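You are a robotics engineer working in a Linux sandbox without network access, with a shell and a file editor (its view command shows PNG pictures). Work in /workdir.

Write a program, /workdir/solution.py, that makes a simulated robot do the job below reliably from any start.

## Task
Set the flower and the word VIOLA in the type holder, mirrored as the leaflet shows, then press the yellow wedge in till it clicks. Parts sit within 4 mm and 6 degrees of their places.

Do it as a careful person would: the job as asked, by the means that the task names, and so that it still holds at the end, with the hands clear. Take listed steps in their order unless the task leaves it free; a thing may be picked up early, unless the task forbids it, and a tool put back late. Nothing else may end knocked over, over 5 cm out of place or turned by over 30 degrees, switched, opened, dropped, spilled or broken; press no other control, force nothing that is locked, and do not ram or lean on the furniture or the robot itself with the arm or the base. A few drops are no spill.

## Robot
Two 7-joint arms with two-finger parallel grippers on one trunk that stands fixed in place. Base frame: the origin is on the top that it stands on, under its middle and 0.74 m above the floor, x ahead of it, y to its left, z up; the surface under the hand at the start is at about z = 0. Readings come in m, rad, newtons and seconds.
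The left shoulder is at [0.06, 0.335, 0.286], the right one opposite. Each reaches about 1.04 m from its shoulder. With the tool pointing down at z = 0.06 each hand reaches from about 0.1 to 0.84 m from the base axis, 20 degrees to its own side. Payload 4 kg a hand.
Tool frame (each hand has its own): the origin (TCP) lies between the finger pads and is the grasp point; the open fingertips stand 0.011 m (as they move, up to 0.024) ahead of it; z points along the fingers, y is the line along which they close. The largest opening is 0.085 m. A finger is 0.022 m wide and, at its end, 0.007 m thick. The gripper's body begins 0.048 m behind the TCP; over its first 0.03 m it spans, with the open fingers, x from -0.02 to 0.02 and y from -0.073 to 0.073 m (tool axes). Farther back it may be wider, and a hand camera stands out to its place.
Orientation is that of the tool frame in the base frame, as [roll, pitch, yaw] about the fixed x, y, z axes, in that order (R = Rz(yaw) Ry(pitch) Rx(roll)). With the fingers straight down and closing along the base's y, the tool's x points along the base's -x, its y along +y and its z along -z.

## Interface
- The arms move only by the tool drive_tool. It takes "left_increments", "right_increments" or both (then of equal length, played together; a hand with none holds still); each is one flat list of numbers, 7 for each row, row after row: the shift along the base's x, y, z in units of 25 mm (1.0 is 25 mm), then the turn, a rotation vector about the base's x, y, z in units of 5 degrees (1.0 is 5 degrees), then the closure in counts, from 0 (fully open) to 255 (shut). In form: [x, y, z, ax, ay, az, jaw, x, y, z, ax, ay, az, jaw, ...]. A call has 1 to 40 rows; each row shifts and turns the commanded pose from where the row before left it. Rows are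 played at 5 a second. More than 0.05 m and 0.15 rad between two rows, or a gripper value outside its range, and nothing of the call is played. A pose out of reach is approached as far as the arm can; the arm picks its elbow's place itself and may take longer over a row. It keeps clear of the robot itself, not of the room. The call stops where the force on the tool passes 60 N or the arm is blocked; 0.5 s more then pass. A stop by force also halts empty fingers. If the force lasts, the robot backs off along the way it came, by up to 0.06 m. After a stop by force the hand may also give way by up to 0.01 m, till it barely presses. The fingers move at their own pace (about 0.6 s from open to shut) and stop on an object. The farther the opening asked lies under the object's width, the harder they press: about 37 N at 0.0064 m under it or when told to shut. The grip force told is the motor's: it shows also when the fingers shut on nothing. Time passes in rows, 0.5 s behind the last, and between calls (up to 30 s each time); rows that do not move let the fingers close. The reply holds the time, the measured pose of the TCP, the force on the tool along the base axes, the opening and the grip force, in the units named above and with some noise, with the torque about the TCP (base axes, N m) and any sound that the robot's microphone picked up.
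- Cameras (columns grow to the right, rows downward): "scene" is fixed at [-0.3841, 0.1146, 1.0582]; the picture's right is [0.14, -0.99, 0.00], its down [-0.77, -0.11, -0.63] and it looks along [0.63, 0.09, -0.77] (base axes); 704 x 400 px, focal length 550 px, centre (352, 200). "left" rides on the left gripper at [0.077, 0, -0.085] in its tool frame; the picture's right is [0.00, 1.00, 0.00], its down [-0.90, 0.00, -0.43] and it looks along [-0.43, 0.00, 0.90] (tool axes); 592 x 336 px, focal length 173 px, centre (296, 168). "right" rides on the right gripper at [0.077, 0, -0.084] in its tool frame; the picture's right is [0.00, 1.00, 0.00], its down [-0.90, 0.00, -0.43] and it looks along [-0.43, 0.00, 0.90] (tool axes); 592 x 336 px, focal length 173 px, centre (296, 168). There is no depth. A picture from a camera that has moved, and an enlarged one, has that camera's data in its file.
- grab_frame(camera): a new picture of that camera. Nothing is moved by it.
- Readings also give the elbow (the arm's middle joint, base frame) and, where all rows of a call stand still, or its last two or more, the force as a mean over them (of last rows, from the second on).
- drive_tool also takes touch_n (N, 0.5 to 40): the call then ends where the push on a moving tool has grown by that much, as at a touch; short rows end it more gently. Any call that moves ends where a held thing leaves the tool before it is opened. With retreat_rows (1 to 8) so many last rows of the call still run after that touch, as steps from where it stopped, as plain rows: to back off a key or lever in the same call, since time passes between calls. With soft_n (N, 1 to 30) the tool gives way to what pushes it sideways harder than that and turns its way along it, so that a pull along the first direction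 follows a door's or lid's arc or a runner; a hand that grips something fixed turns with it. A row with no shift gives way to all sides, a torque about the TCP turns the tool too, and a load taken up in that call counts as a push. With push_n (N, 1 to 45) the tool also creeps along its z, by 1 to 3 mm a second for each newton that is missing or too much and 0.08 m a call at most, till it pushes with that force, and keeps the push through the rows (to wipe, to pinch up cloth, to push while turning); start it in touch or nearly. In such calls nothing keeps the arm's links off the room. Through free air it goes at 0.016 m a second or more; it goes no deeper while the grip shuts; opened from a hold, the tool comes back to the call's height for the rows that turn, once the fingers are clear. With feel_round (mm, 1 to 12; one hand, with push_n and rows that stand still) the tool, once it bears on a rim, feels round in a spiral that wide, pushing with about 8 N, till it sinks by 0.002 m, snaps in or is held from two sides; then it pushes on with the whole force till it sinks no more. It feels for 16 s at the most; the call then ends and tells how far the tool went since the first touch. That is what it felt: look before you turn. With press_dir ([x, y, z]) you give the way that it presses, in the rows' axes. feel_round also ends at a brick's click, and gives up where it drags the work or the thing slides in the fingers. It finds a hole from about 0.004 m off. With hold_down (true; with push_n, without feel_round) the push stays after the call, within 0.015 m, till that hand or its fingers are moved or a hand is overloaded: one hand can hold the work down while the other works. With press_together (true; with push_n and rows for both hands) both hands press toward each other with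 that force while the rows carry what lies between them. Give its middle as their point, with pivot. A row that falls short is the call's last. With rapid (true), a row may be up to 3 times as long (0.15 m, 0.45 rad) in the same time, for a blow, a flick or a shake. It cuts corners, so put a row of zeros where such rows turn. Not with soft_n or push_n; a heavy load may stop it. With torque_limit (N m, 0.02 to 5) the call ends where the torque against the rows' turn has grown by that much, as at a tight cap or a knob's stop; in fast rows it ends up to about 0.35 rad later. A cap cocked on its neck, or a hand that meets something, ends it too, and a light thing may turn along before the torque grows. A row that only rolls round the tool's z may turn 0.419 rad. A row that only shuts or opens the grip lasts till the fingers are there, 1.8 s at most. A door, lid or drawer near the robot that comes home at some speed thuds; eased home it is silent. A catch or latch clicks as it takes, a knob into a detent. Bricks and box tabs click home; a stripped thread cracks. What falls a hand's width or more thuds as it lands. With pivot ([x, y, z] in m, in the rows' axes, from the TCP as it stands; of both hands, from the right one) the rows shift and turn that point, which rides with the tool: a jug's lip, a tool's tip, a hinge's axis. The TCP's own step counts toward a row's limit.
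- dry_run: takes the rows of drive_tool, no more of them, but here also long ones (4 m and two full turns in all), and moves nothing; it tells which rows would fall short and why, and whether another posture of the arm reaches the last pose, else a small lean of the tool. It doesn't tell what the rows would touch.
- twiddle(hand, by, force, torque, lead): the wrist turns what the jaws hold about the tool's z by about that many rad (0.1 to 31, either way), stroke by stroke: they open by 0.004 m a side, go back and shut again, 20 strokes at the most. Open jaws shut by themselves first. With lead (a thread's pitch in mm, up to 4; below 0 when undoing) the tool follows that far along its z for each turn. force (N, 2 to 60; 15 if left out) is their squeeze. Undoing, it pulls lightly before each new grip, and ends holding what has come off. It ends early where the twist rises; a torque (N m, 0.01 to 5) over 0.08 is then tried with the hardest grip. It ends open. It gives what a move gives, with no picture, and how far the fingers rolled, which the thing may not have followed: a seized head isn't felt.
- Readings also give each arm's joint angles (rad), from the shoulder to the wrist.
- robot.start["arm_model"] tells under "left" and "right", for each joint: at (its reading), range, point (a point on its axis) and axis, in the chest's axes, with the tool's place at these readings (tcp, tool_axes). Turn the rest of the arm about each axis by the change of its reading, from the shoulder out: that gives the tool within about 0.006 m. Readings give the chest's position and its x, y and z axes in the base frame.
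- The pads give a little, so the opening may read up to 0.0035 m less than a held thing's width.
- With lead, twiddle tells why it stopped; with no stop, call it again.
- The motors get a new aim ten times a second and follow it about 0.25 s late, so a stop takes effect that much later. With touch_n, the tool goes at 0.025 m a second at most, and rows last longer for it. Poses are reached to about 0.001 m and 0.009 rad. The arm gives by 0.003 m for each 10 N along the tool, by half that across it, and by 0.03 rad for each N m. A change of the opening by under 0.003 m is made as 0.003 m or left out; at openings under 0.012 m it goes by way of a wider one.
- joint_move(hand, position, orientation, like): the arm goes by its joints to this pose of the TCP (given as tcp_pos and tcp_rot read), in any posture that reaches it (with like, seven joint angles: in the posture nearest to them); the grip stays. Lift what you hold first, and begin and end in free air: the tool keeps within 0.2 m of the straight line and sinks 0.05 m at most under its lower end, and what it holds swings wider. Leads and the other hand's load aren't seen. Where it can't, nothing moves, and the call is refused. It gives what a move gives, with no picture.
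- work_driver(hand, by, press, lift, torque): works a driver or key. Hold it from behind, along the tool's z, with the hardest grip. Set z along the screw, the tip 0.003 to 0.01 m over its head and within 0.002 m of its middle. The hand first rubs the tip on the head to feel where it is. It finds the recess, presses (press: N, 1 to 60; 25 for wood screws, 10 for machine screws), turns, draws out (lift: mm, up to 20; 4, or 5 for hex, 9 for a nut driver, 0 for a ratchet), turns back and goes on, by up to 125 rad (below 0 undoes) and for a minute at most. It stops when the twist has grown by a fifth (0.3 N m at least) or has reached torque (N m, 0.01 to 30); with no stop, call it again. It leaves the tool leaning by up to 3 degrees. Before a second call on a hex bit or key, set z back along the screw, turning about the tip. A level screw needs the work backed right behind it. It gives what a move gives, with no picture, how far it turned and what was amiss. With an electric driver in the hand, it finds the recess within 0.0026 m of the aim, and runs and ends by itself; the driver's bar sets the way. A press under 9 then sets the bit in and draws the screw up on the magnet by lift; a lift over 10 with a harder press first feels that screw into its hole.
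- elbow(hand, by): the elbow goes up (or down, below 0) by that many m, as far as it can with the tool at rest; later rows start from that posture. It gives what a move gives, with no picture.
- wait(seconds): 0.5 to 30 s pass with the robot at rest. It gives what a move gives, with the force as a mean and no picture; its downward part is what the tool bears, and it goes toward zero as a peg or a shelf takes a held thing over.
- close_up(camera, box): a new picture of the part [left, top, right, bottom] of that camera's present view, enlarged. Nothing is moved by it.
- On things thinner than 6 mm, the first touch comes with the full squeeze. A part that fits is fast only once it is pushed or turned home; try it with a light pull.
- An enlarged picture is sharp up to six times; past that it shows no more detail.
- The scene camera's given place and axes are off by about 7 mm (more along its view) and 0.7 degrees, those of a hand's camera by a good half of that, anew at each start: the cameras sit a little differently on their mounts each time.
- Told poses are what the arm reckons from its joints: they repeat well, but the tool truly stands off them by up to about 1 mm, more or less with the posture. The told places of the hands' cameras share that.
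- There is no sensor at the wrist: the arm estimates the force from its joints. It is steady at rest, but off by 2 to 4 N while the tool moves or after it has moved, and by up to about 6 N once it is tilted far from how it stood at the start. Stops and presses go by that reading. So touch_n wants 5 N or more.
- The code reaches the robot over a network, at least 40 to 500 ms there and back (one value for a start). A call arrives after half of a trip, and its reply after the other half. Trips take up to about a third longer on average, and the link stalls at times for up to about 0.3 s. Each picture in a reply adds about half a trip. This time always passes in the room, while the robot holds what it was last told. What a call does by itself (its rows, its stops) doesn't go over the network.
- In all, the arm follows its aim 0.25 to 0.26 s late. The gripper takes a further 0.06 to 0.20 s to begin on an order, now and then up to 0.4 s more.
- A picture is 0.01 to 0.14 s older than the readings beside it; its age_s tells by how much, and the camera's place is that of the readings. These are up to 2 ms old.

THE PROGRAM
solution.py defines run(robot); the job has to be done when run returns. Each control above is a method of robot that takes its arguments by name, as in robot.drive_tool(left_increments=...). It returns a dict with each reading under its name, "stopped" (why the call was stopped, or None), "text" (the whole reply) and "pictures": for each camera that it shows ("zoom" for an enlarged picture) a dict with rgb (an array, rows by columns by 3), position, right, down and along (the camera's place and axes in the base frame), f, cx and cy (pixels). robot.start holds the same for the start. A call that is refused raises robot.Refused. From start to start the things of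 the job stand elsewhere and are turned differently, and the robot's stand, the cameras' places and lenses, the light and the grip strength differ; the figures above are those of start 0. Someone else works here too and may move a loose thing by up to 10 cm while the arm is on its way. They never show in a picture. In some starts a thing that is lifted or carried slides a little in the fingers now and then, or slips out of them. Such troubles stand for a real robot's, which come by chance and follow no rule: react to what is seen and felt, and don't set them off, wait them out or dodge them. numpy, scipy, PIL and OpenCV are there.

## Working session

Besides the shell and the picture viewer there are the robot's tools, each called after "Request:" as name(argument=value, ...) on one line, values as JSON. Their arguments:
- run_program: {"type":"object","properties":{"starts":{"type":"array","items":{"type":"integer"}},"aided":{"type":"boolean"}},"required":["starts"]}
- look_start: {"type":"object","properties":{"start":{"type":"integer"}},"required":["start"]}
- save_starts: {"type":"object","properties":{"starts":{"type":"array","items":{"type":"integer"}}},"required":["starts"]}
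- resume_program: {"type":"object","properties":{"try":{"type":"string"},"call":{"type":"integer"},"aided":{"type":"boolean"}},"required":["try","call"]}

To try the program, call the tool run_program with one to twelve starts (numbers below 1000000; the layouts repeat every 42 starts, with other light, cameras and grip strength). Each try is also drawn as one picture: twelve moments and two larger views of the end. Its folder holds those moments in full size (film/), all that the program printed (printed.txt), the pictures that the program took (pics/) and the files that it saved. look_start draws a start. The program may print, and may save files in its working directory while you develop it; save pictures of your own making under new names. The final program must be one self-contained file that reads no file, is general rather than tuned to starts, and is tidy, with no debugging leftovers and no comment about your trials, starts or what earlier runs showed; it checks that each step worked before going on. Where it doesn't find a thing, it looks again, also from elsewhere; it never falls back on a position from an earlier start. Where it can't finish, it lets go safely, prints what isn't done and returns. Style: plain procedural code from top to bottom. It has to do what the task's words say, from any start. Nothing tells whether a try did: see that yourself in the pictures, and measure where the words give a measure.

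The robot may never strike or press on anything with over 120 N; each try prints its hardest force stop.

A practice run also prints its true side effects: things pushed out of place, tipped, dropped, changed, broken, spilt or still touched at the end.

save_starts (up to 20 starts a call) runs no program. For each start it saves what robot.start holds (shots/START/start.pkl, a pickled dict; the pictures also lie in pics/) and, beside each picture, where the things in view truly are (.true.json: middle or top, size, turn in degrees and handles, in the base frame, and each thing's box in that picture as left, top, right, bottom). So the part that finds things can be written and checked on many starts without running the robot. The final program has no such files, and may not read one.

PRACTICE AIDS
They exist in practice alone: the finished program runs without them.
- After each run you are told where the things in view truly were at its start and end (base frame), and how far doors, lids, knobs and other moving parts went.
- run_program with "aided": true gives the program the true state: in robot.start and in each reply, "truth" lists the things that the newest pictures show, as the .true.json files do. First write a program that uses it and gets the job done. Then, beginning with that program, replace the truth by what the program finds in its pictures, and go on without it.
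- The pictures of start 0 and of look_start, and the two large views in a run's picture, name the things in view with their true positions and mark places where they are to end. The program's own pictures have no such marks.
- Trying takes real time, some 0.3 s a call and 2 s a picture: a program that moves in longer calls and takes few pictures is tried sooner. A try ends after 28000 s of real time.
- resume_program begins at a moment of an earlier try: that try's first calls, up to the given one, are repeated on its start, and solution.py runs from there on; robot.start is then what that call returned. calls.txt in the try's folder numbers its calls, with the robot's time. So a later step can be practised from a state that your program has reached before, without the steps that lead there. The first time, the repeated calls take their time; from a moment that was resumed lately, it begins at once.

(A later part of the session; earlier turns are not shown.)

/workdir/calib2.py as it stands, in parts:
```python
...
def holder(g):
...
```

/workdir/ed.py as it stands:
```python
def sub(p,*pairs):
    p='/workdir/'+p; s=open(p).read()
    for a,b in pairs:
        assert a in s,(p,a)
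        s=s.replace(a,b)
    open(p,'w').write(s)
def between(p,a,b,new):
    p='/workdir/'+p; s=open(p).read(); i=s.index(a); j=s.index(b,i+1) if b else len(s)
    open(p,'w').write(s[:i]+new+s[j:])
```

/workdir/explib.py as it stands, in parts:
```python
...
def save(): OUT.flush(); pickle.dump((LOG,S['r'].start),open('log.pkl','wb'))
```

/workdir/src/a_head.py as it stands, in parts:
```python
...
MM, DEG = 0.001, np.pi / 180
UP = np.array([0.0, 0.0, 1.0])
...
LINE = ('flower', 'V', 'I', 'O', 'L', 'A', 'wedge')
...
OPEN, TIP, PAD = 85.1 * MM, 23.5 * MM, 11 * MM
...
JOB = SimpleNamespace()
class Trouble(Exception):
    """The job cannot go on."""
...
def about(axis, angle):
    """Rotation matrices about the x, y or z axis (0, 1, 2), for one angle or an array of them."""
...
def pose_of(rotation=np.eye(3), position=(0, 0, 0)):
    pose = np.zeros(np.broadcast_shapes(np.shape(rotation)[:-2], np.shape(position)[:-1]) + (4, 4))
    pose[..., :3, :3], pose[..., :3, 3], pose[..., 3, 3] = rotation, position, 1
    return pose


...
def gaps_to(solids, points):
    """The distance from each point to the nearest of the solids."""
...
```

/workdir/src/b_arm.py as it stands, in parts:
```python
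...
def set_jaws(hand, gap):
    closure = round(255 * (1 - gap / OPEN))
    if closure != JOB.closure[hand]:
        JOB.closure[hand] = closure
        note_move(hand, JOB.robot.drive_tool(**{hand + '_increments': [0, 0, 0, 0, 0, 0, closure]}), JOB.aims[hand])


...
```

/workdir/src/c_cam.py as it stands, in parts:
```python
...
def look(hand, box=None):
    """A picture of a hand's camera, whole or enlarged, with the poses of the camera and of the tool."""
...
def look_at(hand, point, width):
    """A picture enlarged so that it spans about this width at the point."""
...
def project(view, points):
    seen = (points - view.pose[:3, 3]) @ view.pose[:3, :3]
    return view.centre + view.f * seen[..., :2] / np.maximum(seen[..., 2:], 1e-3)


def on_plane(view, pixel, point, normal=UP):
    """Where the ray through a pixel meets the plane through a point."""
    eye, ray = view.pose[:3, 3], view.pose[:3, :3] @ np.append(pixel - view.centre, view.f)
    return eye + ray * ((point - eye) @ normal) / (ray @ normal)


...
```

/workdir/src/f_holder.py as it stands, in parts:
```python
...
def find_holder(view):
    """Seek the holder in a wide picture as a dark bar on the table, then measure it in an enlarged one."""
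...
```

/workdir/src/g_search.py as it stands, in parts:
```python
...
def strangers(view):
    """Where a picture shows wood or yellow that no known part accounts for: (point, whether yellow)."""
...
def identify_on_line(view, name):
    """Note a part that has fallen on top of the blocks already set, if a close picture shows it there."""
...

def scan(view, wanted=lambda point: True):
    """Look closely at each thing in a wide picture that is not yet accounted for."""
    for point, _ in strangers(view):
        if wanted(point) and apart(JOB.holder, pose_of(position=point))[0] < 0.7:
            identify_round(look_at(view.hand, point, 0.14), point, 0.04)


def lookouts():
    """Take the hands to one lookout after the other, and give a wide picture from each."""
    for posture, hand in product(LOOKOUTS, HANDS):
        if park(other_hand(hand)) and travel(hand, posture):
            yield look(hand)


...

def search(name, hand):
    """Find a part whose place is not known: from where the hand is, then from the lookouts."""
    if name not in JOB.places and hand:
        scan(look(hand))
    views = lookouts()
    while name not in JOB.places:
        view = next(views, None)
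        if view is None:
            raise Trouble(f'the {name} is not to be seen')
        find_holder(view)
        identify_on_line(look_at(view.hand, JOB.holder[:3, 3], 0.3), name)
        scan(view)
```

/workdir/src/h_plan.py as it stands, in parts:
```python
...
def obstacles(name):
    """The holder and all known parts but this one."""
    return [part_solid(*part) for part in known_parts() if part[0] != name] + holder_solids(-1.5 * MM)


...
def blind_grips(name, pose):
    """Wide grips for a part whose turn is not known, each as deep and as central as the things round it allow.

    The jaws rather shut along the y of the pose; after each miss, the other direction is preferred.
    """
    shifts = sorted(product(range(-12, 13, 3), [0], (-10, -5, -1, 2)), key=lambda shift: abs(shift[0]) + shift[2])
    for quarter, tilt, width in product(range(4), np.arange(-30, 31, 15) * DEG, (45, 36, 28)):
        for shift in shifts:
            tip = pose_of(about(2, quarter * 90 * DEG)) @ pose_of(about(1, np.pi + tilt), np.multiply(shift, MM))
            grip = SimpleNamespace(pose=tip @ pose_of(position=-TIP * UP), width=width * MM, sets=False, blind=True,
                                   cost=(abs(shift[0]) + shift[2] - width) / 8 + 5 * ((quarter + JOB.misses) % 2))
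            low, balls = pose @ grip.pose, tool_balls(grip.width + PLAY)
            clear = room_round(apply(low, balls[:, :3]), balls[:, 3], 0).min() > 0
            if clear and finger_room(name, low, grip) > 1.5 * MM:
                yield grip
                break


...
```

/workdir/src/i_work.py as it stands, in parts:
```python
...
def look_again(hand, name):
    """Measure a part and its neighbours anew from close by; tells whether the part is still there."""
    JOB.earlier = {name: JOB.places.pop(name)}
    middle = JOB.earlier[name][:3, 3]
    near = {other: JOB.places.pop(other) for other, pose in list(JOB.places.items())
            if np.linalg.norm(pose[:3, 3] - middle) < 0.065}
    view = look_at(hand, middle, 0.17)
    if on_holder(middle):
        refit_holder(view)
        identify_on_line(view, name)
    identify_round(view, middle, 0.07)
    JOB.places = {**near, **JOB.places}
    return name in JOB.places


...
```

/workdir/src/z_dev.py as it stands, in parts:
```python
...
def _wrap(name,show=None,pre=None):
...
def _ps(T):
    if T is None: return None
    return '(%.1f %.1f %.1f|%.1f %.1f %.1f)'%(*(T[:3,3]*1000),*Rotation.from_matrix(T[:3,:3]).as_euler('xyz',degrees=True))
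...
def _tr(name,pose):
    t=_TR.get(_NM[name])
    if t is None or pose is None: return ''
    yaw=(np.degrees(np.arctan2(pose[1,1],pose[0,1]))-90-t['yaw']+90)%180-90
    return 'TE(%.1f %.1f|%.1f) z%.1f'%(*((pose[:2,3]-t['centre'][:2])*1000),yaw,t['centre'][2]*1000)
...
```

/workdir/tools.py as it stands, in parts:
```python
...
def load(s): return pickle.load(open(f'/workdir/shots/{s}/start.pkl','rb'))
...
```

```bash
cd /workdir; cat src/z_dev*; cat build.sh; cat t3.py | head -40; python - <<'E'
from PIL import Image, ImageDraw
import glob
fs=['126_zoom','135_zoom','140_zoom','141_zoom','142_zoom','143_zoom','144_zoom','149_zoom','150_zoom','151_zoom','152_zoom','157_zoom']
W,H=400,300
m=Image.new('RGB',(W*4,H*3))
for i,f in enumerate(fs):
    im=Image.open(f'runs/056_start2056/pics/{f}.png').convert('RGB'); im.thumbnail((W,H)); ImageDraw.Draw(im).text((3,3),f,fill='yellow'); m.paste(im,(i%4*W,i//4*H))
m.save('m.png')
E
```

```text
# ================= DEV ONLY
import pickle as _pk, time as _tm, warnings as _wn
_wn.simplefilter('ignore',UserWarning)
_LOG=[]; _OUT=None
_NM={'flower':'flower block','wedge':'yellow wedge','holder':'type holder',**{c:f'letter {c.lower()} block' for c in 'VIOLATF'}}
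def dbg(*a):
    if _OUT: print('%6.1f'%JOB.reading['t'],*a,file=_OUT,flush=True)
def _wrap(name,show=None,pre=None):
    f=globals()[name]
    def g(*a,**k):
        if pre: dbg('>',name,pre(*a,**k))
        t=_tm.process_time(); r=f(*a,**k)
        if show:
            try: dbg(name,show(r,*a,**k),'cpu %.1f'%(_tm.process_time()-t) if _tm.process_time()-t>2 else '')
            except Exception as e: dbg(name,'dbgerr',repr(e))
        return r
    globals()[name]=g
def _ps(T):
    if T is None: return None
    return '(%.1f %.1f %.1f|%.1f %.1f %.1f)'%(*(T[:3,3]*1000),*Rotation.from_matrix(T[:3,:3]).as_euler('xyz',degrees=True))
def _pv(T):
    return '(%.1f %.1f %.1f|%.1f %.1f %.1f)'%(*(T[:3,3]*1000),*Rotation.from_matrix(T[:3,:3]).as_rotvec(degrees=True))
def _tr(name,pose):
    t=_TR.get(_NM[name])
    if t is None or pose is None: return ''
    yaw=(np.degrees(np.arctan2(pose[1,1],pose[0,1]))-90-t['yaw']+90)%180-90
    return 'TE(%.1f %.1f|%.1f) z%.1f'%(*((pose[:2,3]-t['centre'][:2])*1000),yaw,t['centre'][2]*1000)
def _look(r,hand,box=None):
    r.truth=_TR.copy(); r.t=JOB.reading['t']; r.gap=gap_of(hand); r.name='%d%s'%(len(_LOG),hand[0]); r.reading={k:v for k,v in JOB.reading.items() if k.startswith(('left','right')) or k=='t'}
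    r.ctx={k:_pk.loads(_pk.dumps(getattr(JOB,k,None))) for k in ('places','holder','set','held')}; r.who=_who(); _LOG.append(r); return r.name,r.who
def _who():
    import sys; f=sys._getframe(); n=[]
    while f: n.append(f.f_code.co_name); f=f.f_back
    return [x for x in n if x not in ('g','_who','_look','look','look_at')][0]
_TR={}
class _Rob:
    def __init__(s,r): s._r=r
    def __getattr__(s,n):
        f=getattr(s._r,n)
        if n=='start' and _RESUME:
            s0=_pk.load(open('/workdir/shots/1037/start.pkl','rb')); return {**s0,**{k:v for k,v in f.items() if k!='pictures'}}
        if n in('start','Refused'): return f
        def g(**k):
            try: r=f(**k)
            except s._r.Refused as e: dbg('REFUSED',n,e); raise
            if 'truth' in r and r.get('pictures'): _TR.clear(); _TR.update({t['name']:t for t in r['truth']})
            ex=[l[:170] for l in r['text'].split('\n') if 'joints allow' not in l and 'times; it has' not in l and 'every row is' not in l and 'changed by as much' not in l and 'taken' not in l and l and not l.startswith(('left_','right_','t:','chest','truth'))]
            if ex: dbg('   TEXT',n,ex)
            if n=='joint_move':
                dq=np.array(r[k['hand']+'_joint angles'])-k['like']
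                if np.abs(dq).max()>0.15: dbg('   DQ',dq.round(2))
            return r
        return g
def _tilt(T): return round(np.degrees(np.arccos(min(1,-T[2,2])))*np.sign(T[2,0]))
def _sh(): return [_pv(x) if np.ndim(x)==2 else round(float(x),2) for x in JOB.share]
_wrap('look',_look)
_wrap('drive',lambda r,h,goal,*a,**k:(h[0],'z%.1f'%(goal[2,3]*1000),'err',((tool_pose(h)-goal)[:3,3]*1000).round(1).tolist(),'F',JOB.reading[h+'_contact_force'],'gap',gap_of(h),'STOP' if JOB.reading['stopped'] else '',k))
_wrap('set_jaws',lambda r,h,g:(h[0],round(g*1000,1),gap_of(h),JOB.reading[h+'_finger_force']))
_wrap('travel',lambda r,h,q:(h[0],r,q.round(2).tolist(),_ps(tool_pose(h))))
_wrap('route',lambda r,h,q,a:None if r is None else len(r))
_wrap('calibrate',lambda r,h:(h,r,_pv(between(MOUNT,JOB.mounts[h]))))
_wrap('next_move',lambda m,n:'NOPLAN' if m is None else (n,m.hand,'sets' if m.sets else 'BLIND' if m.grip.blind else 'STAGE',round(m.grip.width*1000),_tilt(m.start@m.grip.pose),_tilt(m.goal@m.grip.pose),_ps(m.start),_ps(m.goal),round(float(m.cost),1)))
_wrap('take',lambda r,n,m:(n,r))
_wrap('seat',lambda r,m:r)
_wrap('set_down',lambda r,m:r)
_wrap('lower',lambda r,g:round(r*1000,1))
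_wrap('measure_held',lambda r:(_sh(),_tr(JOB.held.name,tool_pose(JOB.held.hand)@JOB.held.pose)))
_wrap('fit_holder',lambda r,*a:(r,_sh(),_ps(JOB.holder),_tr('holder',JOB.holder)))
_wrap('seen_set',lambda r,v,n,l:(n,bool(r),_sh(),_tr('holder',JOB.holder)))
_wrap('recognise',lambda r,v,p,k,*a:(r[1],len(k),round(r[0]*1e6),round(float(agreement(v,r[1],r[2])),2),round(float(fit_part(v,r[1],r[2],np.zeros(6))[1]),2)))
_ident=identify
def identify(view,point,yellow):
    old=dict(JOB.places); r=_ident(view,point,yellow)
    dbg('identify',(point[:2]*1000).round().tolist(),yellow,r,[(n,_ps(p),round(float(agreement(view,n,p)),2),_tr(n,p)) for n,p in JOB.places.items() if old.get(n) is not p])
    return r
_wrap('identify_on_line',lambda r,v,n:(n,_ps(JOB.places.get(n)),_tr(n,JOB.places.get(n))))
for _n in ('put_aside','review','inspect','let_go','press_wedge','search'): _wrap(_n,None,lambda *a:a)
_DROP=False; _TOP=False
_lower=lower; _dropped=set()
def lower(goal):
    name=JOB.held.name; rng=np.random.default_rng(int(JOB.robot.start['pictures']['scene']['rgb'].sum())%100000+LINE.index(name))
    if _DROP and name not in _dropped and on_holder(goal[:3,3]) and rng.random()<0.45:
        _dropped.add(name); hand=JOB.held.hand; low=goal@np.linalg.inv(JOB.held.pose)
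        drive(hand,shifted(low,np.r_[rng.normal(0,0.006,2),rng.uniform(0.04,0.08)])); dbg('> FORCEDROP')
        set_jaws(hand,JOB.held.grip.width+0.008); set_jaws(hand,0)
    if _TOP and not _dropped and LINE.index(name)>=(3,5,6,6)[int(JOB.robot.start['pictures']['scene']['rgb'].sum())%4] and on_holder(goal[:3,3]):
        _dropped.add(name); hand=JOB.held.hand; low=goal@np.linalg.inv(JOB.held.pose)
        drive(hand,shifted(low,JOB.holder[:3,:3]@np.r_[rng.uniform(0.022,0.045),rng.normal(0,0.003),0.075]))
        drive(hand,shifted(JOB.aims[hand],-UP*rng.uniform(0.025,0.043))); dbg('> FORCEDROP')
        set_jaws(hand,JOB.held.grip.width+0.008); rise(hand,0.135); set_jaws(hand,0); return 0.08
    return _lower(goal)
_LEAF=False
_take=take
def take(name,move):
    r=_take(name,move); seed=int(JOB.robot.start['pictures']['scene']['rgb'].sum())%100000
    if _LEAF and r and name not in _dropped and name in (LINE[seed%6],'wedge'):
        _dropped.add(name); rng=np.random.default_rng(seed+LINE.index(name)); hand=JOB.held.hand
        lf=[x.truth['leaflet'] for x in _LOG if 'leaflet' in x.truth and np.hypot(*x.truth['leaflet']['centre'][:2])<0.75][0]
        R=about(2,lf['yaw']*DEG); n=R[:,1]*np.sign(R[:,1]@np.array(lf['centre'])); c=np.array(lf['centre'])*[1,1,0]
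        for _ in range(40):
            p=c-n*(0.0965+rng.uniform(0.001,0.012))+R[:,0]*rng.uniform(-0.18,0.18)+UP*rng.uniform(0.035,0.05)
            low=pose_of(about(2,np.arctan2(n[1],n[0])+rng.uniform(-0.5,0.5))@about(1,np.pi-rng.uniform(0,0.4)),p)
            q=postures(hand,above(low))
            if len(q)==0: continue
            q=q[(clearance(hand,q,0.03,0.05,JOB.parked[other_hand(hand)]).min(1)>0.005)&(joint_room(hand,q)>0.3)]
            if len(q) and travel(hand,q[np.abs(q-joints_of(hand)).sum(1).argmin()]) and holding():
                drive(hand,low,0.01); dbg('> FORCEDROP'); set_jaws(hand,JOB.held.grip.width+0.008); rise(hand,0.135); set_jaws(hand,0); return False
            if not holding(): return False
    return r
_BADPRESS=False
_pp=pressing_pose; _np=[]
def pressing_pose(hand,point):
    low=_pp(hand,point); dbg('> pressing',_tilt(JOB.aims[hand]),_tilt(low),_ps(low),[(k,t['centre'],t['tilt']) for k,t in _TR.items() if 'wedge' in k])
    if _BADPRESS and len(_np)<1 and abs(_tilt(low))<2:
        _np.append(1); R=Rotation.from_rotvec(JOB.holder[:3,1]*7*DEG).as_matrix()@low[:3,:3]
        low=pose_of(R,point-9*MM*JOB.holder[:3,0]-(TIP*R[:,2]-PAD*np.sign(R[2,0])*R[:,0]))
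    return low
_RESUME=False
if _RESUME:
    _survey=survey
    def survey():
        _survey(); vars(JOB).update(_pk.load(open('/workdir/map1037.pkl','rb'))); JOB.set=list(LINE[:6]); JOB.places={n:p for n,p in JOB.places.items() if n in 'TF'}
_SHIFT=False
_next=next_move; _shifted=set()
def next_move(name):
    rng=np.random.default_rng(int(JOB.robot.start['pictures']['scene']['rgb'].sum())%100000+7*LINE.index(name))
    if _SHIFT and name not in _shifted and rng.random()<0.4:
        _shifted.add(name); a=rng.choice([0,np.pi,rng.uniform(0,6.3),rng.uniform(0,6.3)]); d=rng.uniform(0.015,0.08); t=rng.choice([0,rng.uniform(-0.2,0.2)])
        JOB.holder=JOB.holder@twist([d*np.cos(a),d*np.sin(a),0,0,0,t]); dbg('> SHIFTED',round(d*np.cos(a)*1000),round(d*np.sin(a)*1000),round(t/DEG))
    return _next(name)
_run=run
def run(robot):
    global _OUT
    _OUT=open('out.txt','w')
    try: _run(_Rob(robot))
    finally: dbg('END cpu',round(_tm.process_time())); _pk.dump((_LOG,robot.start,{k:v for k,v in vars(JOB).items() if k!='robot'}),open('log.pkl','wb'))
#!/bin/bash
cd /workdir && python - "$@" <<'P'
import glob,sys
s='\n\n\n'.join(open(f).read().strip('\n') for f in sorted(glob.glob('src/[a-w]_*.py')))+'\n'
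if sys.argv[1:]!=['final']: s+=open('src/z_dev.py').read()
else: s=''.join(l for l in s.splitlines(True) if 'JOB.share' not in l)
open('solution.py','w').write(s); compile(s,'s','exec'); print(len(s.splitlines()),'lines')
P
from dev import *
PAL=np.array([[0,90,90],[220,170,110],[255,0,0],[255,255,0],[60,60,60]],np.uint8)
def overlay(v,name,pose,half=50,z=3):
    c=project(v,pose[:3,3]).astype(int); im=cv2.resize(np.clip(v.rgb*1.3,0,255).astype(np.uint8),None,fx=z,fy=z,interpolation=cv2.INTER_CUBIC)
    m=model_of(name)
    for e in project(v,apply(pose,m.edges.reshape(-1,3))).reshape(-1,2,2): cv2.line(im,*[tuple(np.int32((p*z-0.5)*16)) for p in e],(0,0,255),1,shift=4)
    for o in m.relief[1]: cv2.polylines(im,[np.int32((project(v,apply(pose,o))*z-0.5)*16)],True,(0,255,255),1,shift=4)
    im=cv2.copyMakeBorder(im,*[half*z]*4,0); return im[c[1]*z:(c[1]+2*half)*z,c[0]*z:(c[0]+2*half)*z]
if __name__=='__main__':
  ims=[]; rng=np.random.default_rng(0); E=[]
  kinds=[(n,np.eye(3)) for n in WIDTHS]+[('wedge',about(1,-90*DEG))]
  for s in S13:
    L=restore(f'013_start{s}'); JOB.tints={}
    V=[v for v in L if v.f<200]; learn_tint(V[1]); learn_tint(V[3]); T=truth(s); out=[]
    for v in L:
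        if getattr(v,'what','') in NM:
            tp=true_pose(T[v.what]); t=time.time()
            name,pose,q=recognise(v,tp[:3,3]+np.r_[rng.normal(0,.003,2),0],kinds); t=time.time()-t
            d=(pose-tp)[:3,3]*1000; a=apart(pose,tp)[1]/DEG
            if name in 'IO': a=min(a,180-a)
            F=JOB.fitted; nxt=[f for f in F[1:] if not(f[1]==name and (name in 'IO' or apart(f[2],pose)[1]<0.3))]
            mg=1-nxt[0][0]/F[0][0] if nxt else 1
            E.append((name,*d[:2],a,q,F[0][3],mg,t))
            if name!=NM[v.what] or a>3 or np.hypot(*d[:2])>6: print(s,v.what,name,d.round(1),round(a,1),round(q,2),[(f[1],round(f[4]*1e6),round(f[3],2)) for f in F])
            if s in (0,4,9,11): ims.append(overlay(v,name,pose,42,2))
  for n in HALF:
    A=np.array([e[1:] for e in E if e[0]==n]); print(n,'dxy rms',np.sqrt((A[:,:2]**2).mean(0)).round(1),'ang max',A[:,2].max().round(1),'q',A[:,3].min().round(2),A[:,3].mean().round(2),'share',A[:,4].min().round(2),'margin',A[:,5].min().round(3),A[:,5].mean().round(3),'t',A[:,6].mean().round(2))
  montage(ims,9,'m.png')
def hov(v,pose,z=2,gain=1.6,E=None):
    im=cv2.resize(np.clip(v.rgb*gain,0,255).astype(np.uint8),None,fx=z,fy=z,interpolation=cv2.INTER_CUBIC)
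    for e in project(v,apply(pose,(holder_edges() if E is None else E).reshape(-1,3))).reshape(-1,2,2): cv2.circle(im,tuple(np.int32((e.mean(0)*z-0.5)*16)),20,(255,0,255),-1,shift=4)
    return im
```

View /workdir/m.png

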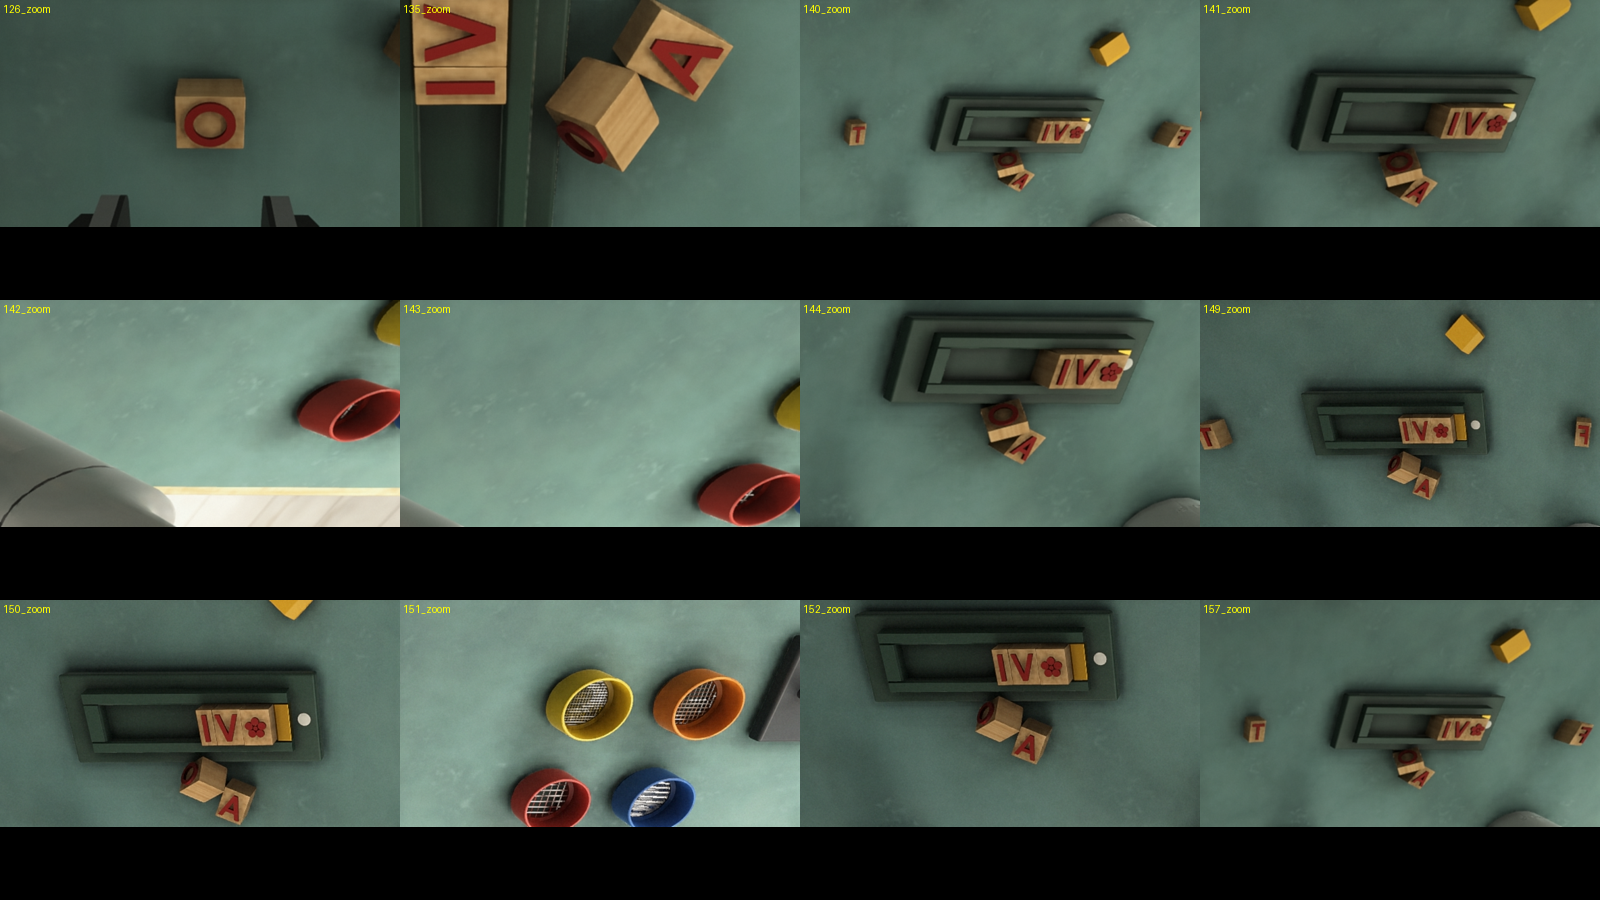

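```bash
cd /workdir; grep -n "def holder_solids" -A12 src/f_holder*; grep -n "on_holder" src/*.py; cat ed.py; cat lg.sh; cat sm.py; sed -n 95,118p runs/056_start2056/calls.txt; ls shots | tr '\n' ' ' | cut -c1-400; grep -n "def room_round" -A22 src/b_arm*
```

```text
3:def holder_solids(margin=0.0):
4-    """The holder's plate and its four walls."""
5-    boxes = [((0, 0, 7.5), (99, 35, 7.5)), ((0, 19.5, 21), (79, 4, 5.5)), ((0, -19.5, 21), (79, 4, 5.5)),
6-             ((73.5, 0, 21), (5.5, 15, 5.5)), ((-73.5, 0, 21), (5.5, 15, 5.5))]
7-    if JOB.holder is None:
8-        return []
9-    return [solid(JOB.holder @ pose_of(position=middle), half, margin) for middle, half in np.array(boxes) * MM]
10-
11-
12-def holder_edges():
13-    """The edges of the holder's walls, brass stop and plate: along it (x from, x to, y, z) and across it (x, y, z)."""
14-    along = [(-100, 100, 23.6, 26.7), (-100, 100, 25, 16), (-85, 85, 15.7, 27), (-85, 85, 14.3, 16),
15-             (68, 79.3, 14.6, 27), (-125, 125, 35.3, 15.8), (-125, 125, 35.5, 1.9)]
src/g_search.py:15:def on_holder(point):
src/g_search.py:40:        if sized and in_room and (thick if on_holder(point) else label in beside_table):
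src/g_search.py:52:    if on_holder(point):
src/i_work.py:27:    if on_holder(middle):
src/i_work.py:269:    if on_holder(JOB.places[name][:3, 3]):
src/z_dev.py:83:    if _DROP and name not in _dropped and on_holder(goal[:3,3]) and rng.random()<0.45:
src/z_dev.py:87:    if _TOP and not _dropped and LINE.index(name)>=(3,5,6,6)[int(JOB.robot.start['pictures']['scene']['rgb'].sum())%4] and on_holder(goal[:3,3]):
def sub(p,*pairs):
    p='/workdir/'+p; s=open(p).read()
    for a,b in pairs:
        assert a in s,(p,a)
        s=s.replace(a,b)
    open(p,'w').write(s)
def between(p,a,b,new):
    p='/workdir/'+p; s=open(p).read(); i=s.index(a); j=s.index(b,i+1) if b else len(s)
    open(p,'w').write(s[:i]+new+s[j:])
#!/bin/bash
# compact log: lg.sh run from to
awk -v a=${2:-0} -v b=${3:-99999} '$1+0>=a && $1+0<=b' /workdir/runs/$1/out.txt | grep -v -e 'route 1' -e set_jaws -e "look (" -e '> search' -e recognise | sed -e 's/np\.//g; s/float32//g; s/float64//g; s/'"'"'//g; s/True_/True/' | grep -v -E 'drive.*, , \{\}\)' | cut -c1-${W:-200}
# short per-run summary
last=None
import sys,re,glob
for pat in sys.argv[1:]:
  for d in sorted(glob.glob(f'/workdir/runs/{pat}*'),key=lambda d:int(d.split('start')[1])):
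    o=[]
    try: lines=open(d+'/out.txt').read().replace('np.','').split('\n')
    except FileNotFoundError: continue
    for l in lines:
        m=re.match(r"\s*([\d.]+) +(.*)",l)
        if not m: continue
        t,l=m.groups()
        if 'NOPLAN' in l: o.append(' NOPLAN')
        elif l.startswith(('plan','next_move')):
            a=re.match(r"\w+ \('(\w+)', '(\w)\w+', '(\w+)', (\d+), (-?\d+), (-?\d+)",l).groups()
            o.append(f"\n  {float(t):.0f}:{a[0][0]}" if not o or last!=a[0] else f" {float(t):.0f}:"); last=a[0]
            o.append(f"[{a[1]}{'' if a[3]=='28' else 'x'} {a[4]}"+('' if a[2]=='sets' else ' BLIND'+a[3] if a[2]=='BLIND' else '>'+a[5])+']')
        elif 'left the tool' in l: o.append(' SLIP')
        elif l.startswith('take') and 'False' in l: o.append(' notake')
        elif l.startswith('lower'): o.append(' h'+l.split()[1])
        elif l.startswith('seat') and 'False' in l: o.append(' noseat')
        elif l.startswith('set_down') and 'False' in l: o.append(' nodown')
        elif l.startswith('fit_holder (False'): o.append(' NOFIT')
        elif l.startswith('seen_set'):
            a=re.search(r"\[\S+ (\S+),",l)
            o.append((' ok' if ', True' in l else ' MISFIT')+(f'({a[1]})' if a else ''))
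        elif l.startswith('measure_held'):
            a=re.search(r"'\((\S+) (\S+) (\S+)\|(\S+) (\S+) (\S+)\)",l); v=[float(x) for x in a.groups()]
            if max(map(abs,v[:3]))>2 or max(map(abs,v[3:]))>4: o.append(f' slid({v[0]},{v[2]},{v[4]:.0f})')
        elif 'REFUSED' in l: o.append(' REFUSED')
        elif l.startswith('travel') and 'False' in l: o.append(' notravel')
        elif 'DQ' in l and o and 'SLIP' not in o[-1]: o.append(' DQ')
        elif l.startswith('> ') and 'search' not in l: o.append(' >'+l.split()[1])
        elif 'TEXT' in l: o.append(' {'+l[l.index('['):][:50]+'}')
        elif l.startswith('END'): o.append(f' END t{t} cpu{l.split()[-1]}')
    s=''.join(o)
    s=re.sub(r"\n  \d+:(\w)\[(\w) (-?\d+)\] h(\S+) ok\((\S+)\)(?=\n)",r" \1\2\3:\4/\5",s)
    print(d.split('/')[-1],s)
95 197.6 s joint_move
96 200.4 s joint_move
97 203.2 s joint_move
98 203.9 s dry_run
99 204.5 s close_up
100 207.1 s drive_tool
101 209.6 s drive_tool
102 211.2 s drive_tool
103 212.7 s drive_tool
104 214.3 s drive_tool
105 217.3 s joint_move
106 217.8 s grab_frame
107 218.8 s close_up
108 225.0 s joint_move
109 227.8 s joint_move
110 228.3 s grab_frame
111 229.3 s close_up
112 230.5 s close_up
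113 233.6 s close_up
114 235.8 s close_up
115 237.2 s close_up
116 240.7 s joint_move
117 242.7 s joint_move
118 243.3 s grab_frame
0 1 10 1037 11 12 13 14 15 16 17 18 19 2 20 21 22 23 24 25 26 27 28 29 3 30 31 4 5 6 7 8 9 
97:def room_round(centres, radii, floor):
98-    """For each set of balls, the room beyond the safety margins to the walls, tall things and the floor given.
99-
100-    The margin to tall things fades towards the table, so that a part at the leaflet's foot can be taken.
101-    """
102-    heights = centres[..., 2] - radii
103-    margins = np.clip(heights / 10, 0, 0.008)
104-    feet = centres - LEAN * np.minimum(centres[..., 2:], TALL_THINGS) * JOB.back
105-    to_tall = np.maximum(on_map(JOB.to_tall, centres), on_map(JOB.to_tall, feet) / np.hypot(1, LEAN))
106-    return np.stack([on_map(JOB.to_wall, centres) - radii - 0.01,
107-                     np.maximum(to_tall - radii, heights - TALL_THINGS) - margins, heights - floor], -1).min(-2)
108-
109-
110-def clearance(hand, joints, gap, floor, robot):
111-    """For each posture, the room beyond the safety margins; below 0 it is not safe.
112-
113-    The columns tell it for the robot, the arm itself, the walls, tall things and the floor given.
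114-    """
115-    frames, balls = link_frames(hand, joints), tool_balls(gap)
116-    shoulder, elbow, wrist = (frames[:, i, None, :3, 3] for i in (1, 3, 5))
117-    steps = np.linspace(0.25, 1, 4)[:, None]
118-    tool = apply(frames[:, 7], balls[:, :3])
119-    centres = np.concatenate([shoulder + (elbow - shoulder) * steps[1:], elbow + (wrist - elbow) * steps, tool], 1)
```

```bash
cd /workdir; python - <<'E'
from ed import *
sub('src/g_search.py',
('''def on_holder(point):
    """Whether a part with its middle at this point lies too high to be on the table."""''',
'''def lies_high(point):
    """Whether a part with its middle at this point lies too high to be flat on the table."""'''),
('on_holder(','lies_high('),
('''def scan(view, wanted''','''def identify_leaning(view, name):
    """Take a thing that was not recognised for a part that is still missing, if it is near something to lean on."""
    for point, yellow in [] if name in JOB.places else strangers(view):
        middle = on_plane(view, project(view, point), max(point[2], 21 * MM) * UP)
        if yellow == (name == 'wedge') and gaps_to(obstacles(name), middle[None]) < 22 * MM:
            JOB.places.setdefault(name, pose_of(JOB.holder[:3, :3], middle))


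def scan(view, wanted'''))
between('src/g_search.py','def search(name, hand):',None,'''def search(name, hand):
    """Find a part whose place is not known: from where the hand is, then from the lookouts, last as one that leans."""
    if name not in JOB.places and hand:
        scan(look(hand))
    views = []
    for view in [] if name in JOB.places else lookouts():
        find_holder(view)
        identify_on_line(look_at(view.hand, JOB.holder[:3, 3], 0.3), name)
        scan(view)
        if name in JOB.places:
            return
        views.append(view)
    for view in views:
        identify_leaning(view, name)
    if name not in JOB.places:
        raise Trouble(f'the {name} is not to be seen')
''')
sub('src/i_work.py',('on_holder(','lies_high('),
('''    JOB.places = {**near, **JOB.places}
''','''    JOB.places = {**near, **JOB.places}
    identify_leaning(view, name)
'''))
sub('src/h_plan.py',
('''    The jaws rather shut along the y of the pose; after each miss, the other direction is preferred.
''','''    The jaws rather shut along the y of the pose than aslant; after each miss, the other direction is preferred.
'''),
('for quarter, tilt, width in product(range(4), np','for yaw, tilt, width in product(range(0, 360, 30), np'),
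('about(2, quarter * 90 * DEG)','about(2, yaw * DEG)'),
('''            grip = SimpleNamespace(pose=tip @ pose_of(position=-TIP * UP), width=width * MM, sets=False, blind=True,
                                   cost=(abs(shift[0]) + shift[2] - width) / 8 + 5 * ((quarter + JOB.misses) % 2))
''','''            cost = (abs(shift[0]) + shift[2] - width) / 8 + 5 * ((yaw + 90 * JOB.misses) % 180 > 0)
            grip = SimpleNamespace(pose=tip @ pose_of(position=-TIP * UP), width=width * MM, sets=False, blind=True,
                                   cost=cost)
'''))
sub('src/z_dev.py',('on_holder(','lies_high('),
("/workdir/shots/1037/start.pkl","/workdir/shots/2056/start.pkl"),
("_survey(); vars(JOB).update(_pk.load(open('/workdir/map1037.pkl','rb'))); JOB.set=list(LINE[:6]); JOB.places={n:p for n,p in JOB.places.items() if n in 'TF'}",
 "_survey(); JOB.set=list(LINE[:3]); JOB.places={n:p for n,p in JOB.places.items() if n not in LINE[:4]}"),
("_RESUME=False","_RESUME=True"),
("for _n in ('put_aside'","_wrap('identify_leaning',lambda r,v,n:(n,_ps(JOB.places.get(n)),_tr(n,JOB.places.get(n))))\nfor _n in ('put_aside'"))
E
./build.sh; grep -n "def find_holder" -A32 src/f_holder.py; grep -n "def sketch_known" -A8 src/e_parts.py
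```

```text
1670 lines
74:def find_holder(view):
75-    """Seek the holder in a wide picture as a dark bar on the table, then measure it in an enlarged one."""
76-    step = 5 * MM
77-    spots = grid(np.arange(-0.1, 0.8, step), np.arange(-0.8, 0.8, step), [FLOOR])[:, :, 0]
78-    pixels = project(view, spots)
79-    on_table = sample(materials(view) == TABLE, pixels) * (on_map(JOB.to_tall, spots) > 0)
80-    light = np.log(sample(view.rgb[..., 1], pixels) + 6)
81-    around = cv2.GaussianBlur(light * on_table, (0, 0), 10) / (cv2.GaussianBlur(on_table, (0, 0), 10) + 1e-3)
82-    dark = np.float32(np.clip(around - light, -0.4, 0.4) * on_table)
83-    offsets, yaws = grid(*[np.arange(-24, 25) * step] * 2, [0])[:, :, 0], np.arange(0, 180, 4) * DEG
84-    scores = np.array([cv2.filter2D(dark, -1, np.float32((np.abs(offsets @ about(2, yaw)) < (0.1, 0.036, 1)).all(2)))
85-                       for yaw in yaws])
86-    which, row, column = np.unravel_index(scores.argmax(), scores.shape)
87-    before, JOB.holder = JOB.holder, pose_of(about(2, yaws[which]), spots[row, column] * [1, 1, 0])
88-    close = look_at(view.hand, JOB.holder[:3, 3], 0.42)
89-    turns = np.arange(-8, 9, 2) * DEG
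90-    if fit_holder(close, 28 * MM, np.r_[turns, turns + np.pi], 2.5) and fit_holder(close, 2 * MM, turns / 8, 2.5):
91-        return True
92-    JOB.holder = before
93-    return False
61:def sketch_known(canvas, view):
62-    """Draw the brass stop and the known parts, the nearest last."""
63-    brass = apply(JOB.holder, grid((STOP, 80 * MM), (-15 * MM, 15 * MM), (FLOOR, RIM)).reshape(-1, 3))
64-    cv2.fillPoly(canvas, [cv2.convexHull(np.int32(project(view, brass)))], YELLOW)
65-    for name, pose in sorted(known_parts(), key=lambda part: -apart(view.pose, part[1])[0]):
66-        if between(view.pose, pose)[2, 3] > 0.04:
67-            sketch(canvas, view, name, pose)
68-    return canvas
69-
```

Request:
save_starts(starts=[2056])

```text
shots/2056: start.pkl, pics/000_scene.true.json, pics/000_right.true.json, pics/000_left.true.json
```

Request:
resume_program(try="056_start2056", call=107, aided=true)

```text
start 2056: the program ran to its end; ended at 243 s after 13 calls; force stops 0; side effects: none; picture: runs/058_start2056/film.png
truly, at the start (base frame, m): type holder middle [0.238, -0.12, 0.014], turned -90.0 degrees; flower block middle [0.368, -0.135, 0.013], turned 30.0 degrees; letter v block middle [0.334, -0.068, 0.013], turned -100.0 degrees; letter i block middle [0.407, -0.379, 0.013], turned 119.0 degrees; letter o block middle [0.299, 0.152, 0.013], turned -66.0 degrees; letter l block middle [0.408, 0.021, 0.013], turned -17.0 degrees; letter a block middle [0.167, -0.142, 0.013], turned -111.0 degrees; yellow wedge middle [0.333, -0.206, 0.008], turned -136.0 degrees; leaflet middle [0.56, -0.122, 0.133], turned -86.0 degrees; letter t block middle [0.228, 0.09, 0.013], turned -86.0 degrees; letter f block middle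 [0.228, -0.33, 0.013], turned -96.0 degrees
truly, at the end (base frame, m): type holder middle [0.238, -0.12, 0.014], turned -90.0 degrees; flower block middle [0.238, -0.176, 0.029], turned -90.0 degrees; letter v block middle [0.238, -0.155, 0.029], turned -90.0 degrees; letter i block middle [0.238, -0.138, 0.029], turned 91.0 degrees; letter o block middle [0.189, -0.121, 0.02], turned 1.0 degrees; letter l block middle [0.408, 0.021, 0.013], turned -17.0 degrees; letter a block middle [0.166, -0.144, 0.013], turned -115.0 degrees; yellow wedge middle [0.333, -0.206, 0.008], turned -136.0 degrees
Not done, because the right camera cannot be calibrated. Still to set: flower, V, I, O, L, A, wedge.
```

```bash
cd /workdir; cat runs/058_start2056/out.txt | cut -c1-200 | head -30; grep -n "def calibrate" -A32 src/c_cam.py;  grep -n "def set_jaws" -A16 src/b_arm.py
```

```text
 222.6 drive ('l', 'z360.0', 'err', [-0.3, -0.1, 1.1], 'F', [-0.9, 1.7, 1.9], 'gap', 0.0853, '', {}) 
 222.6 route 1 
 228.2 travel ('l', True, [0.0, -0.3, 0.0, 1.2, 0.0, 1.7, 0.0], '(340.6 328.9 617.9|179.7 -31.3 0.4)') 
 228.2 travel ('r', True, [0.0, -0.3, 0.0, 1.2, 0.0, 1.7, 0.0], '(341.3 -328.8 618.2|-179.7 -31.0 -0.3)') 
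 228.2 travel ('l', True, [0.0, -0.3, 0.0, 1.2, 0.0, 1.7, 0.0], '(340.6 328.9 617.9|179.7 -31.3 0.4)') 
 228.2 travel ('r', True, [0.0, -0.3, 0.0, 1.2, 0.0, 1.7, 0.0], '(341.3 -328.8 618.2|-179.7 -31.0 -0.3)') 
 228.2 look ('0l', 'calibrate') 
 228.2 calibrate ('left', np.True_, '(4.5 -1.3 -9.3|0.2 0.1 -0.3)') 
 228.2 look ('1l', 'survey') 
 228.2 route 1 
 232.5 travel ('l', True, [0.0, -0.1, 0.0, 1.35, 0.0, 1.9, 0.0], '(313.1 328.6 494.1|180.0 0.6 0.1)') 
 232.5 look ('2l', 'survey') 
 232.5 look ('3r', 'calibrate') 
 232.5 calibrate ('right', np.False_, '(0.0 0.0 0.0|0.0 0.0 0.0)') 
 232.5 look ('4r', 'survey') 
 232.5 route 1 
 237.5 travel ('r', True, [0.0, -0.1, 0.0, 1.35, 0.0, 1.9, 0.0], '(313.6 -328.7 494.4|179.8 0.4 -0.2)') 
 237.5 look ('5r', 'calibrate') 
 237.5 calibrate ('right', np.False_, '(0.0 0.0 0.0|0.0 0.0 0.0)') 
 237.5 > let_go ()
 237.5 route 1 
 241.0 travel ('l', True, [0.0, -0.3, 0.0, 1.2, 0.0, 1.7, 0.0], '(341.3 328.8 618.8|179.9 -31.1 0.3)') 
 241.0 route 1 
 242.9 travel ('r', True, [0.0, -0.3, 0.0, 1.2, 0.0, 1.7, 0.0], '(341.4 -329.2 618.8|-179.8 -31.0 -0.2)') 
 242.9 travel ('l', True, [0.0, -0.3, 0.0, 1.2, 0.0, 1.7, 0.0], '(341.4 328.7 617.9|179.8 -31.0 0.2)') 
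 242.9 travel ('r', True, [0.0, -0.3, 0.0, 1.2, 0.0, 1.7, 0.0], '(341.4 -329.2 618.8|-179.8 -31.0 -0.2)') 
 242.9 set_jaws ('l', 85.1, 0.0853, 0.1) 
 242.9 set_jaws ('r', 85.1, 0.0367, 0.0) 
 242.9 END cpu 3
109:def calibrate(hand):
110-    """Find how a camera truly sits on its mount, from where it sees the open fingers."""
111-    view = look(hand, (160, 182, 432, 336))
112-    edges, steps = apply(np.linalg.inv(MOUNT), pad_edges()), np.arange(-12, 12.1, 0.8) * MM
113-    rough = best_on_edges(view, edges, view.pose @ pose_of(position=grid(steps, steps, steps).reshape(-1, 3)), 2)
114-    pose, share = fit_edges(view, edges, rough, np.array([4, 4, 4, 7, 7, 7]) * MM, 5)
115-    if share > 0.7:
116-        JOB.mounts[hand] = MOUNT @ between(pose, view.pose)
117-    return share > 0.7
118-
119-
201:def set_jaws(hand, gap):
202-    closure = round(255 * (1 - gap / OPEN))
203-    if closure != JOB.closure[hand]:
204-        JOB.closure[hand] = closure
205-        note_move(hand, JOB.robot.drive_tool(**{hand + '_increments': [0, 0, 0, 0, 0, 0, closure]}), JOB.aims[hand])
206-
207-
208-def follow(hand, way):
209-    """Take the arm through some postures, in hops short enough to stay on the checked way."""
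210-    for via in way:
211-        start = joints_of(hand)
212-        hops = int(np.abs((via - start) * [1, 1, 1, 1, 1, 1, 0.6]).max()) + 1
213-        for joints in np.linspace(start, via, hops + 1)[1:]:
214-            pose = link_frames(hand, joints)[0, 7]
215-            reply = JOB.robot.joint_move(hand=hand, position=pose[:3, 3].tolist(), like=joints.tolist(),
216-                                         orientation=Rotation.from_matrix(pose[:3, :3]).as_euler('xyz').tolist())
217-            if note_move(hand, reply, pose) > 0.01 or reply['stopped']:
```

```bash
cd /workdir; python - <<'E'
from ed import *
sub('src/z_dev.py',("        _survey(); JOB.set","        JOB.closure['right']=99; set_jaws('right',OPEN); _survey(); JOB.set"))
E
./build.sh
```

```text
1670 lines
```

Request:
resume_program(try="056_start2056", call=107, aided=true)

```text
start 2056: the program ran to its end; ended at 757 s after 231 calls; force stops 0; side effects: none; picture: runs/059_start2056/film.png
truly, at the start (base frame, m): type holder middle [0.238, -0.12, 0.014], turned -90.0 degrees; flower block middle [0.368, -0.135, 0.013], turned 30.0 degrees; letter v block middle [0.334, -0.068, 0.013], turned -100.0 degrees; letter i block middle [0.407, -0.379, 0.013], turned 119.0 degrees; letter o block middle [0.299, 0.152, 0.013], turned -66.0 degrees; letter l block middle [0.408, 0.021, 0.013], turned -17.0 degrees; letter a block middle [0.167, -0.142, 0.013], turned -111.0 degrees; yellow wedge middle [0.333, -0.206, 0.008], turned -136.0 degrees; leaflet middle [0.56, -0.122, 0.133], turned -86.0 degrees; letter t block middle [0.228, 0.09, 0.013], turned -86.0 degrees; letter f block middle [0.228, -0.33, 0.013], turned -96.0 degrees
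truly, at the end (base frame, m): type holder middle [0.238, -0.12, 0.014], turned -90.0 degrees; flower block middle [0.238, -0.176, 0.029], turned -90.0 degrees; letter v block middle [0.238, -0.155, 0.029], turned -90.0 degrees; letter i block middle [0.238, -0.138, 0.029], turned 91.0 degrees; letter o block middle [0.189, -0.121, 0.02], turned 1.0 degrees; letter l block middle [0.408, 0.021, 0.013], turned -17.0 degrees; letter a block middle [0.166, -0.144, 0.013], turned -115.0 degrees; yellow wedge middle [0.333, -0.206, 0.008], turned -136.0 degrees
Not done, because the O cannot be reached. Still to set: O, L, A, wedge.
```

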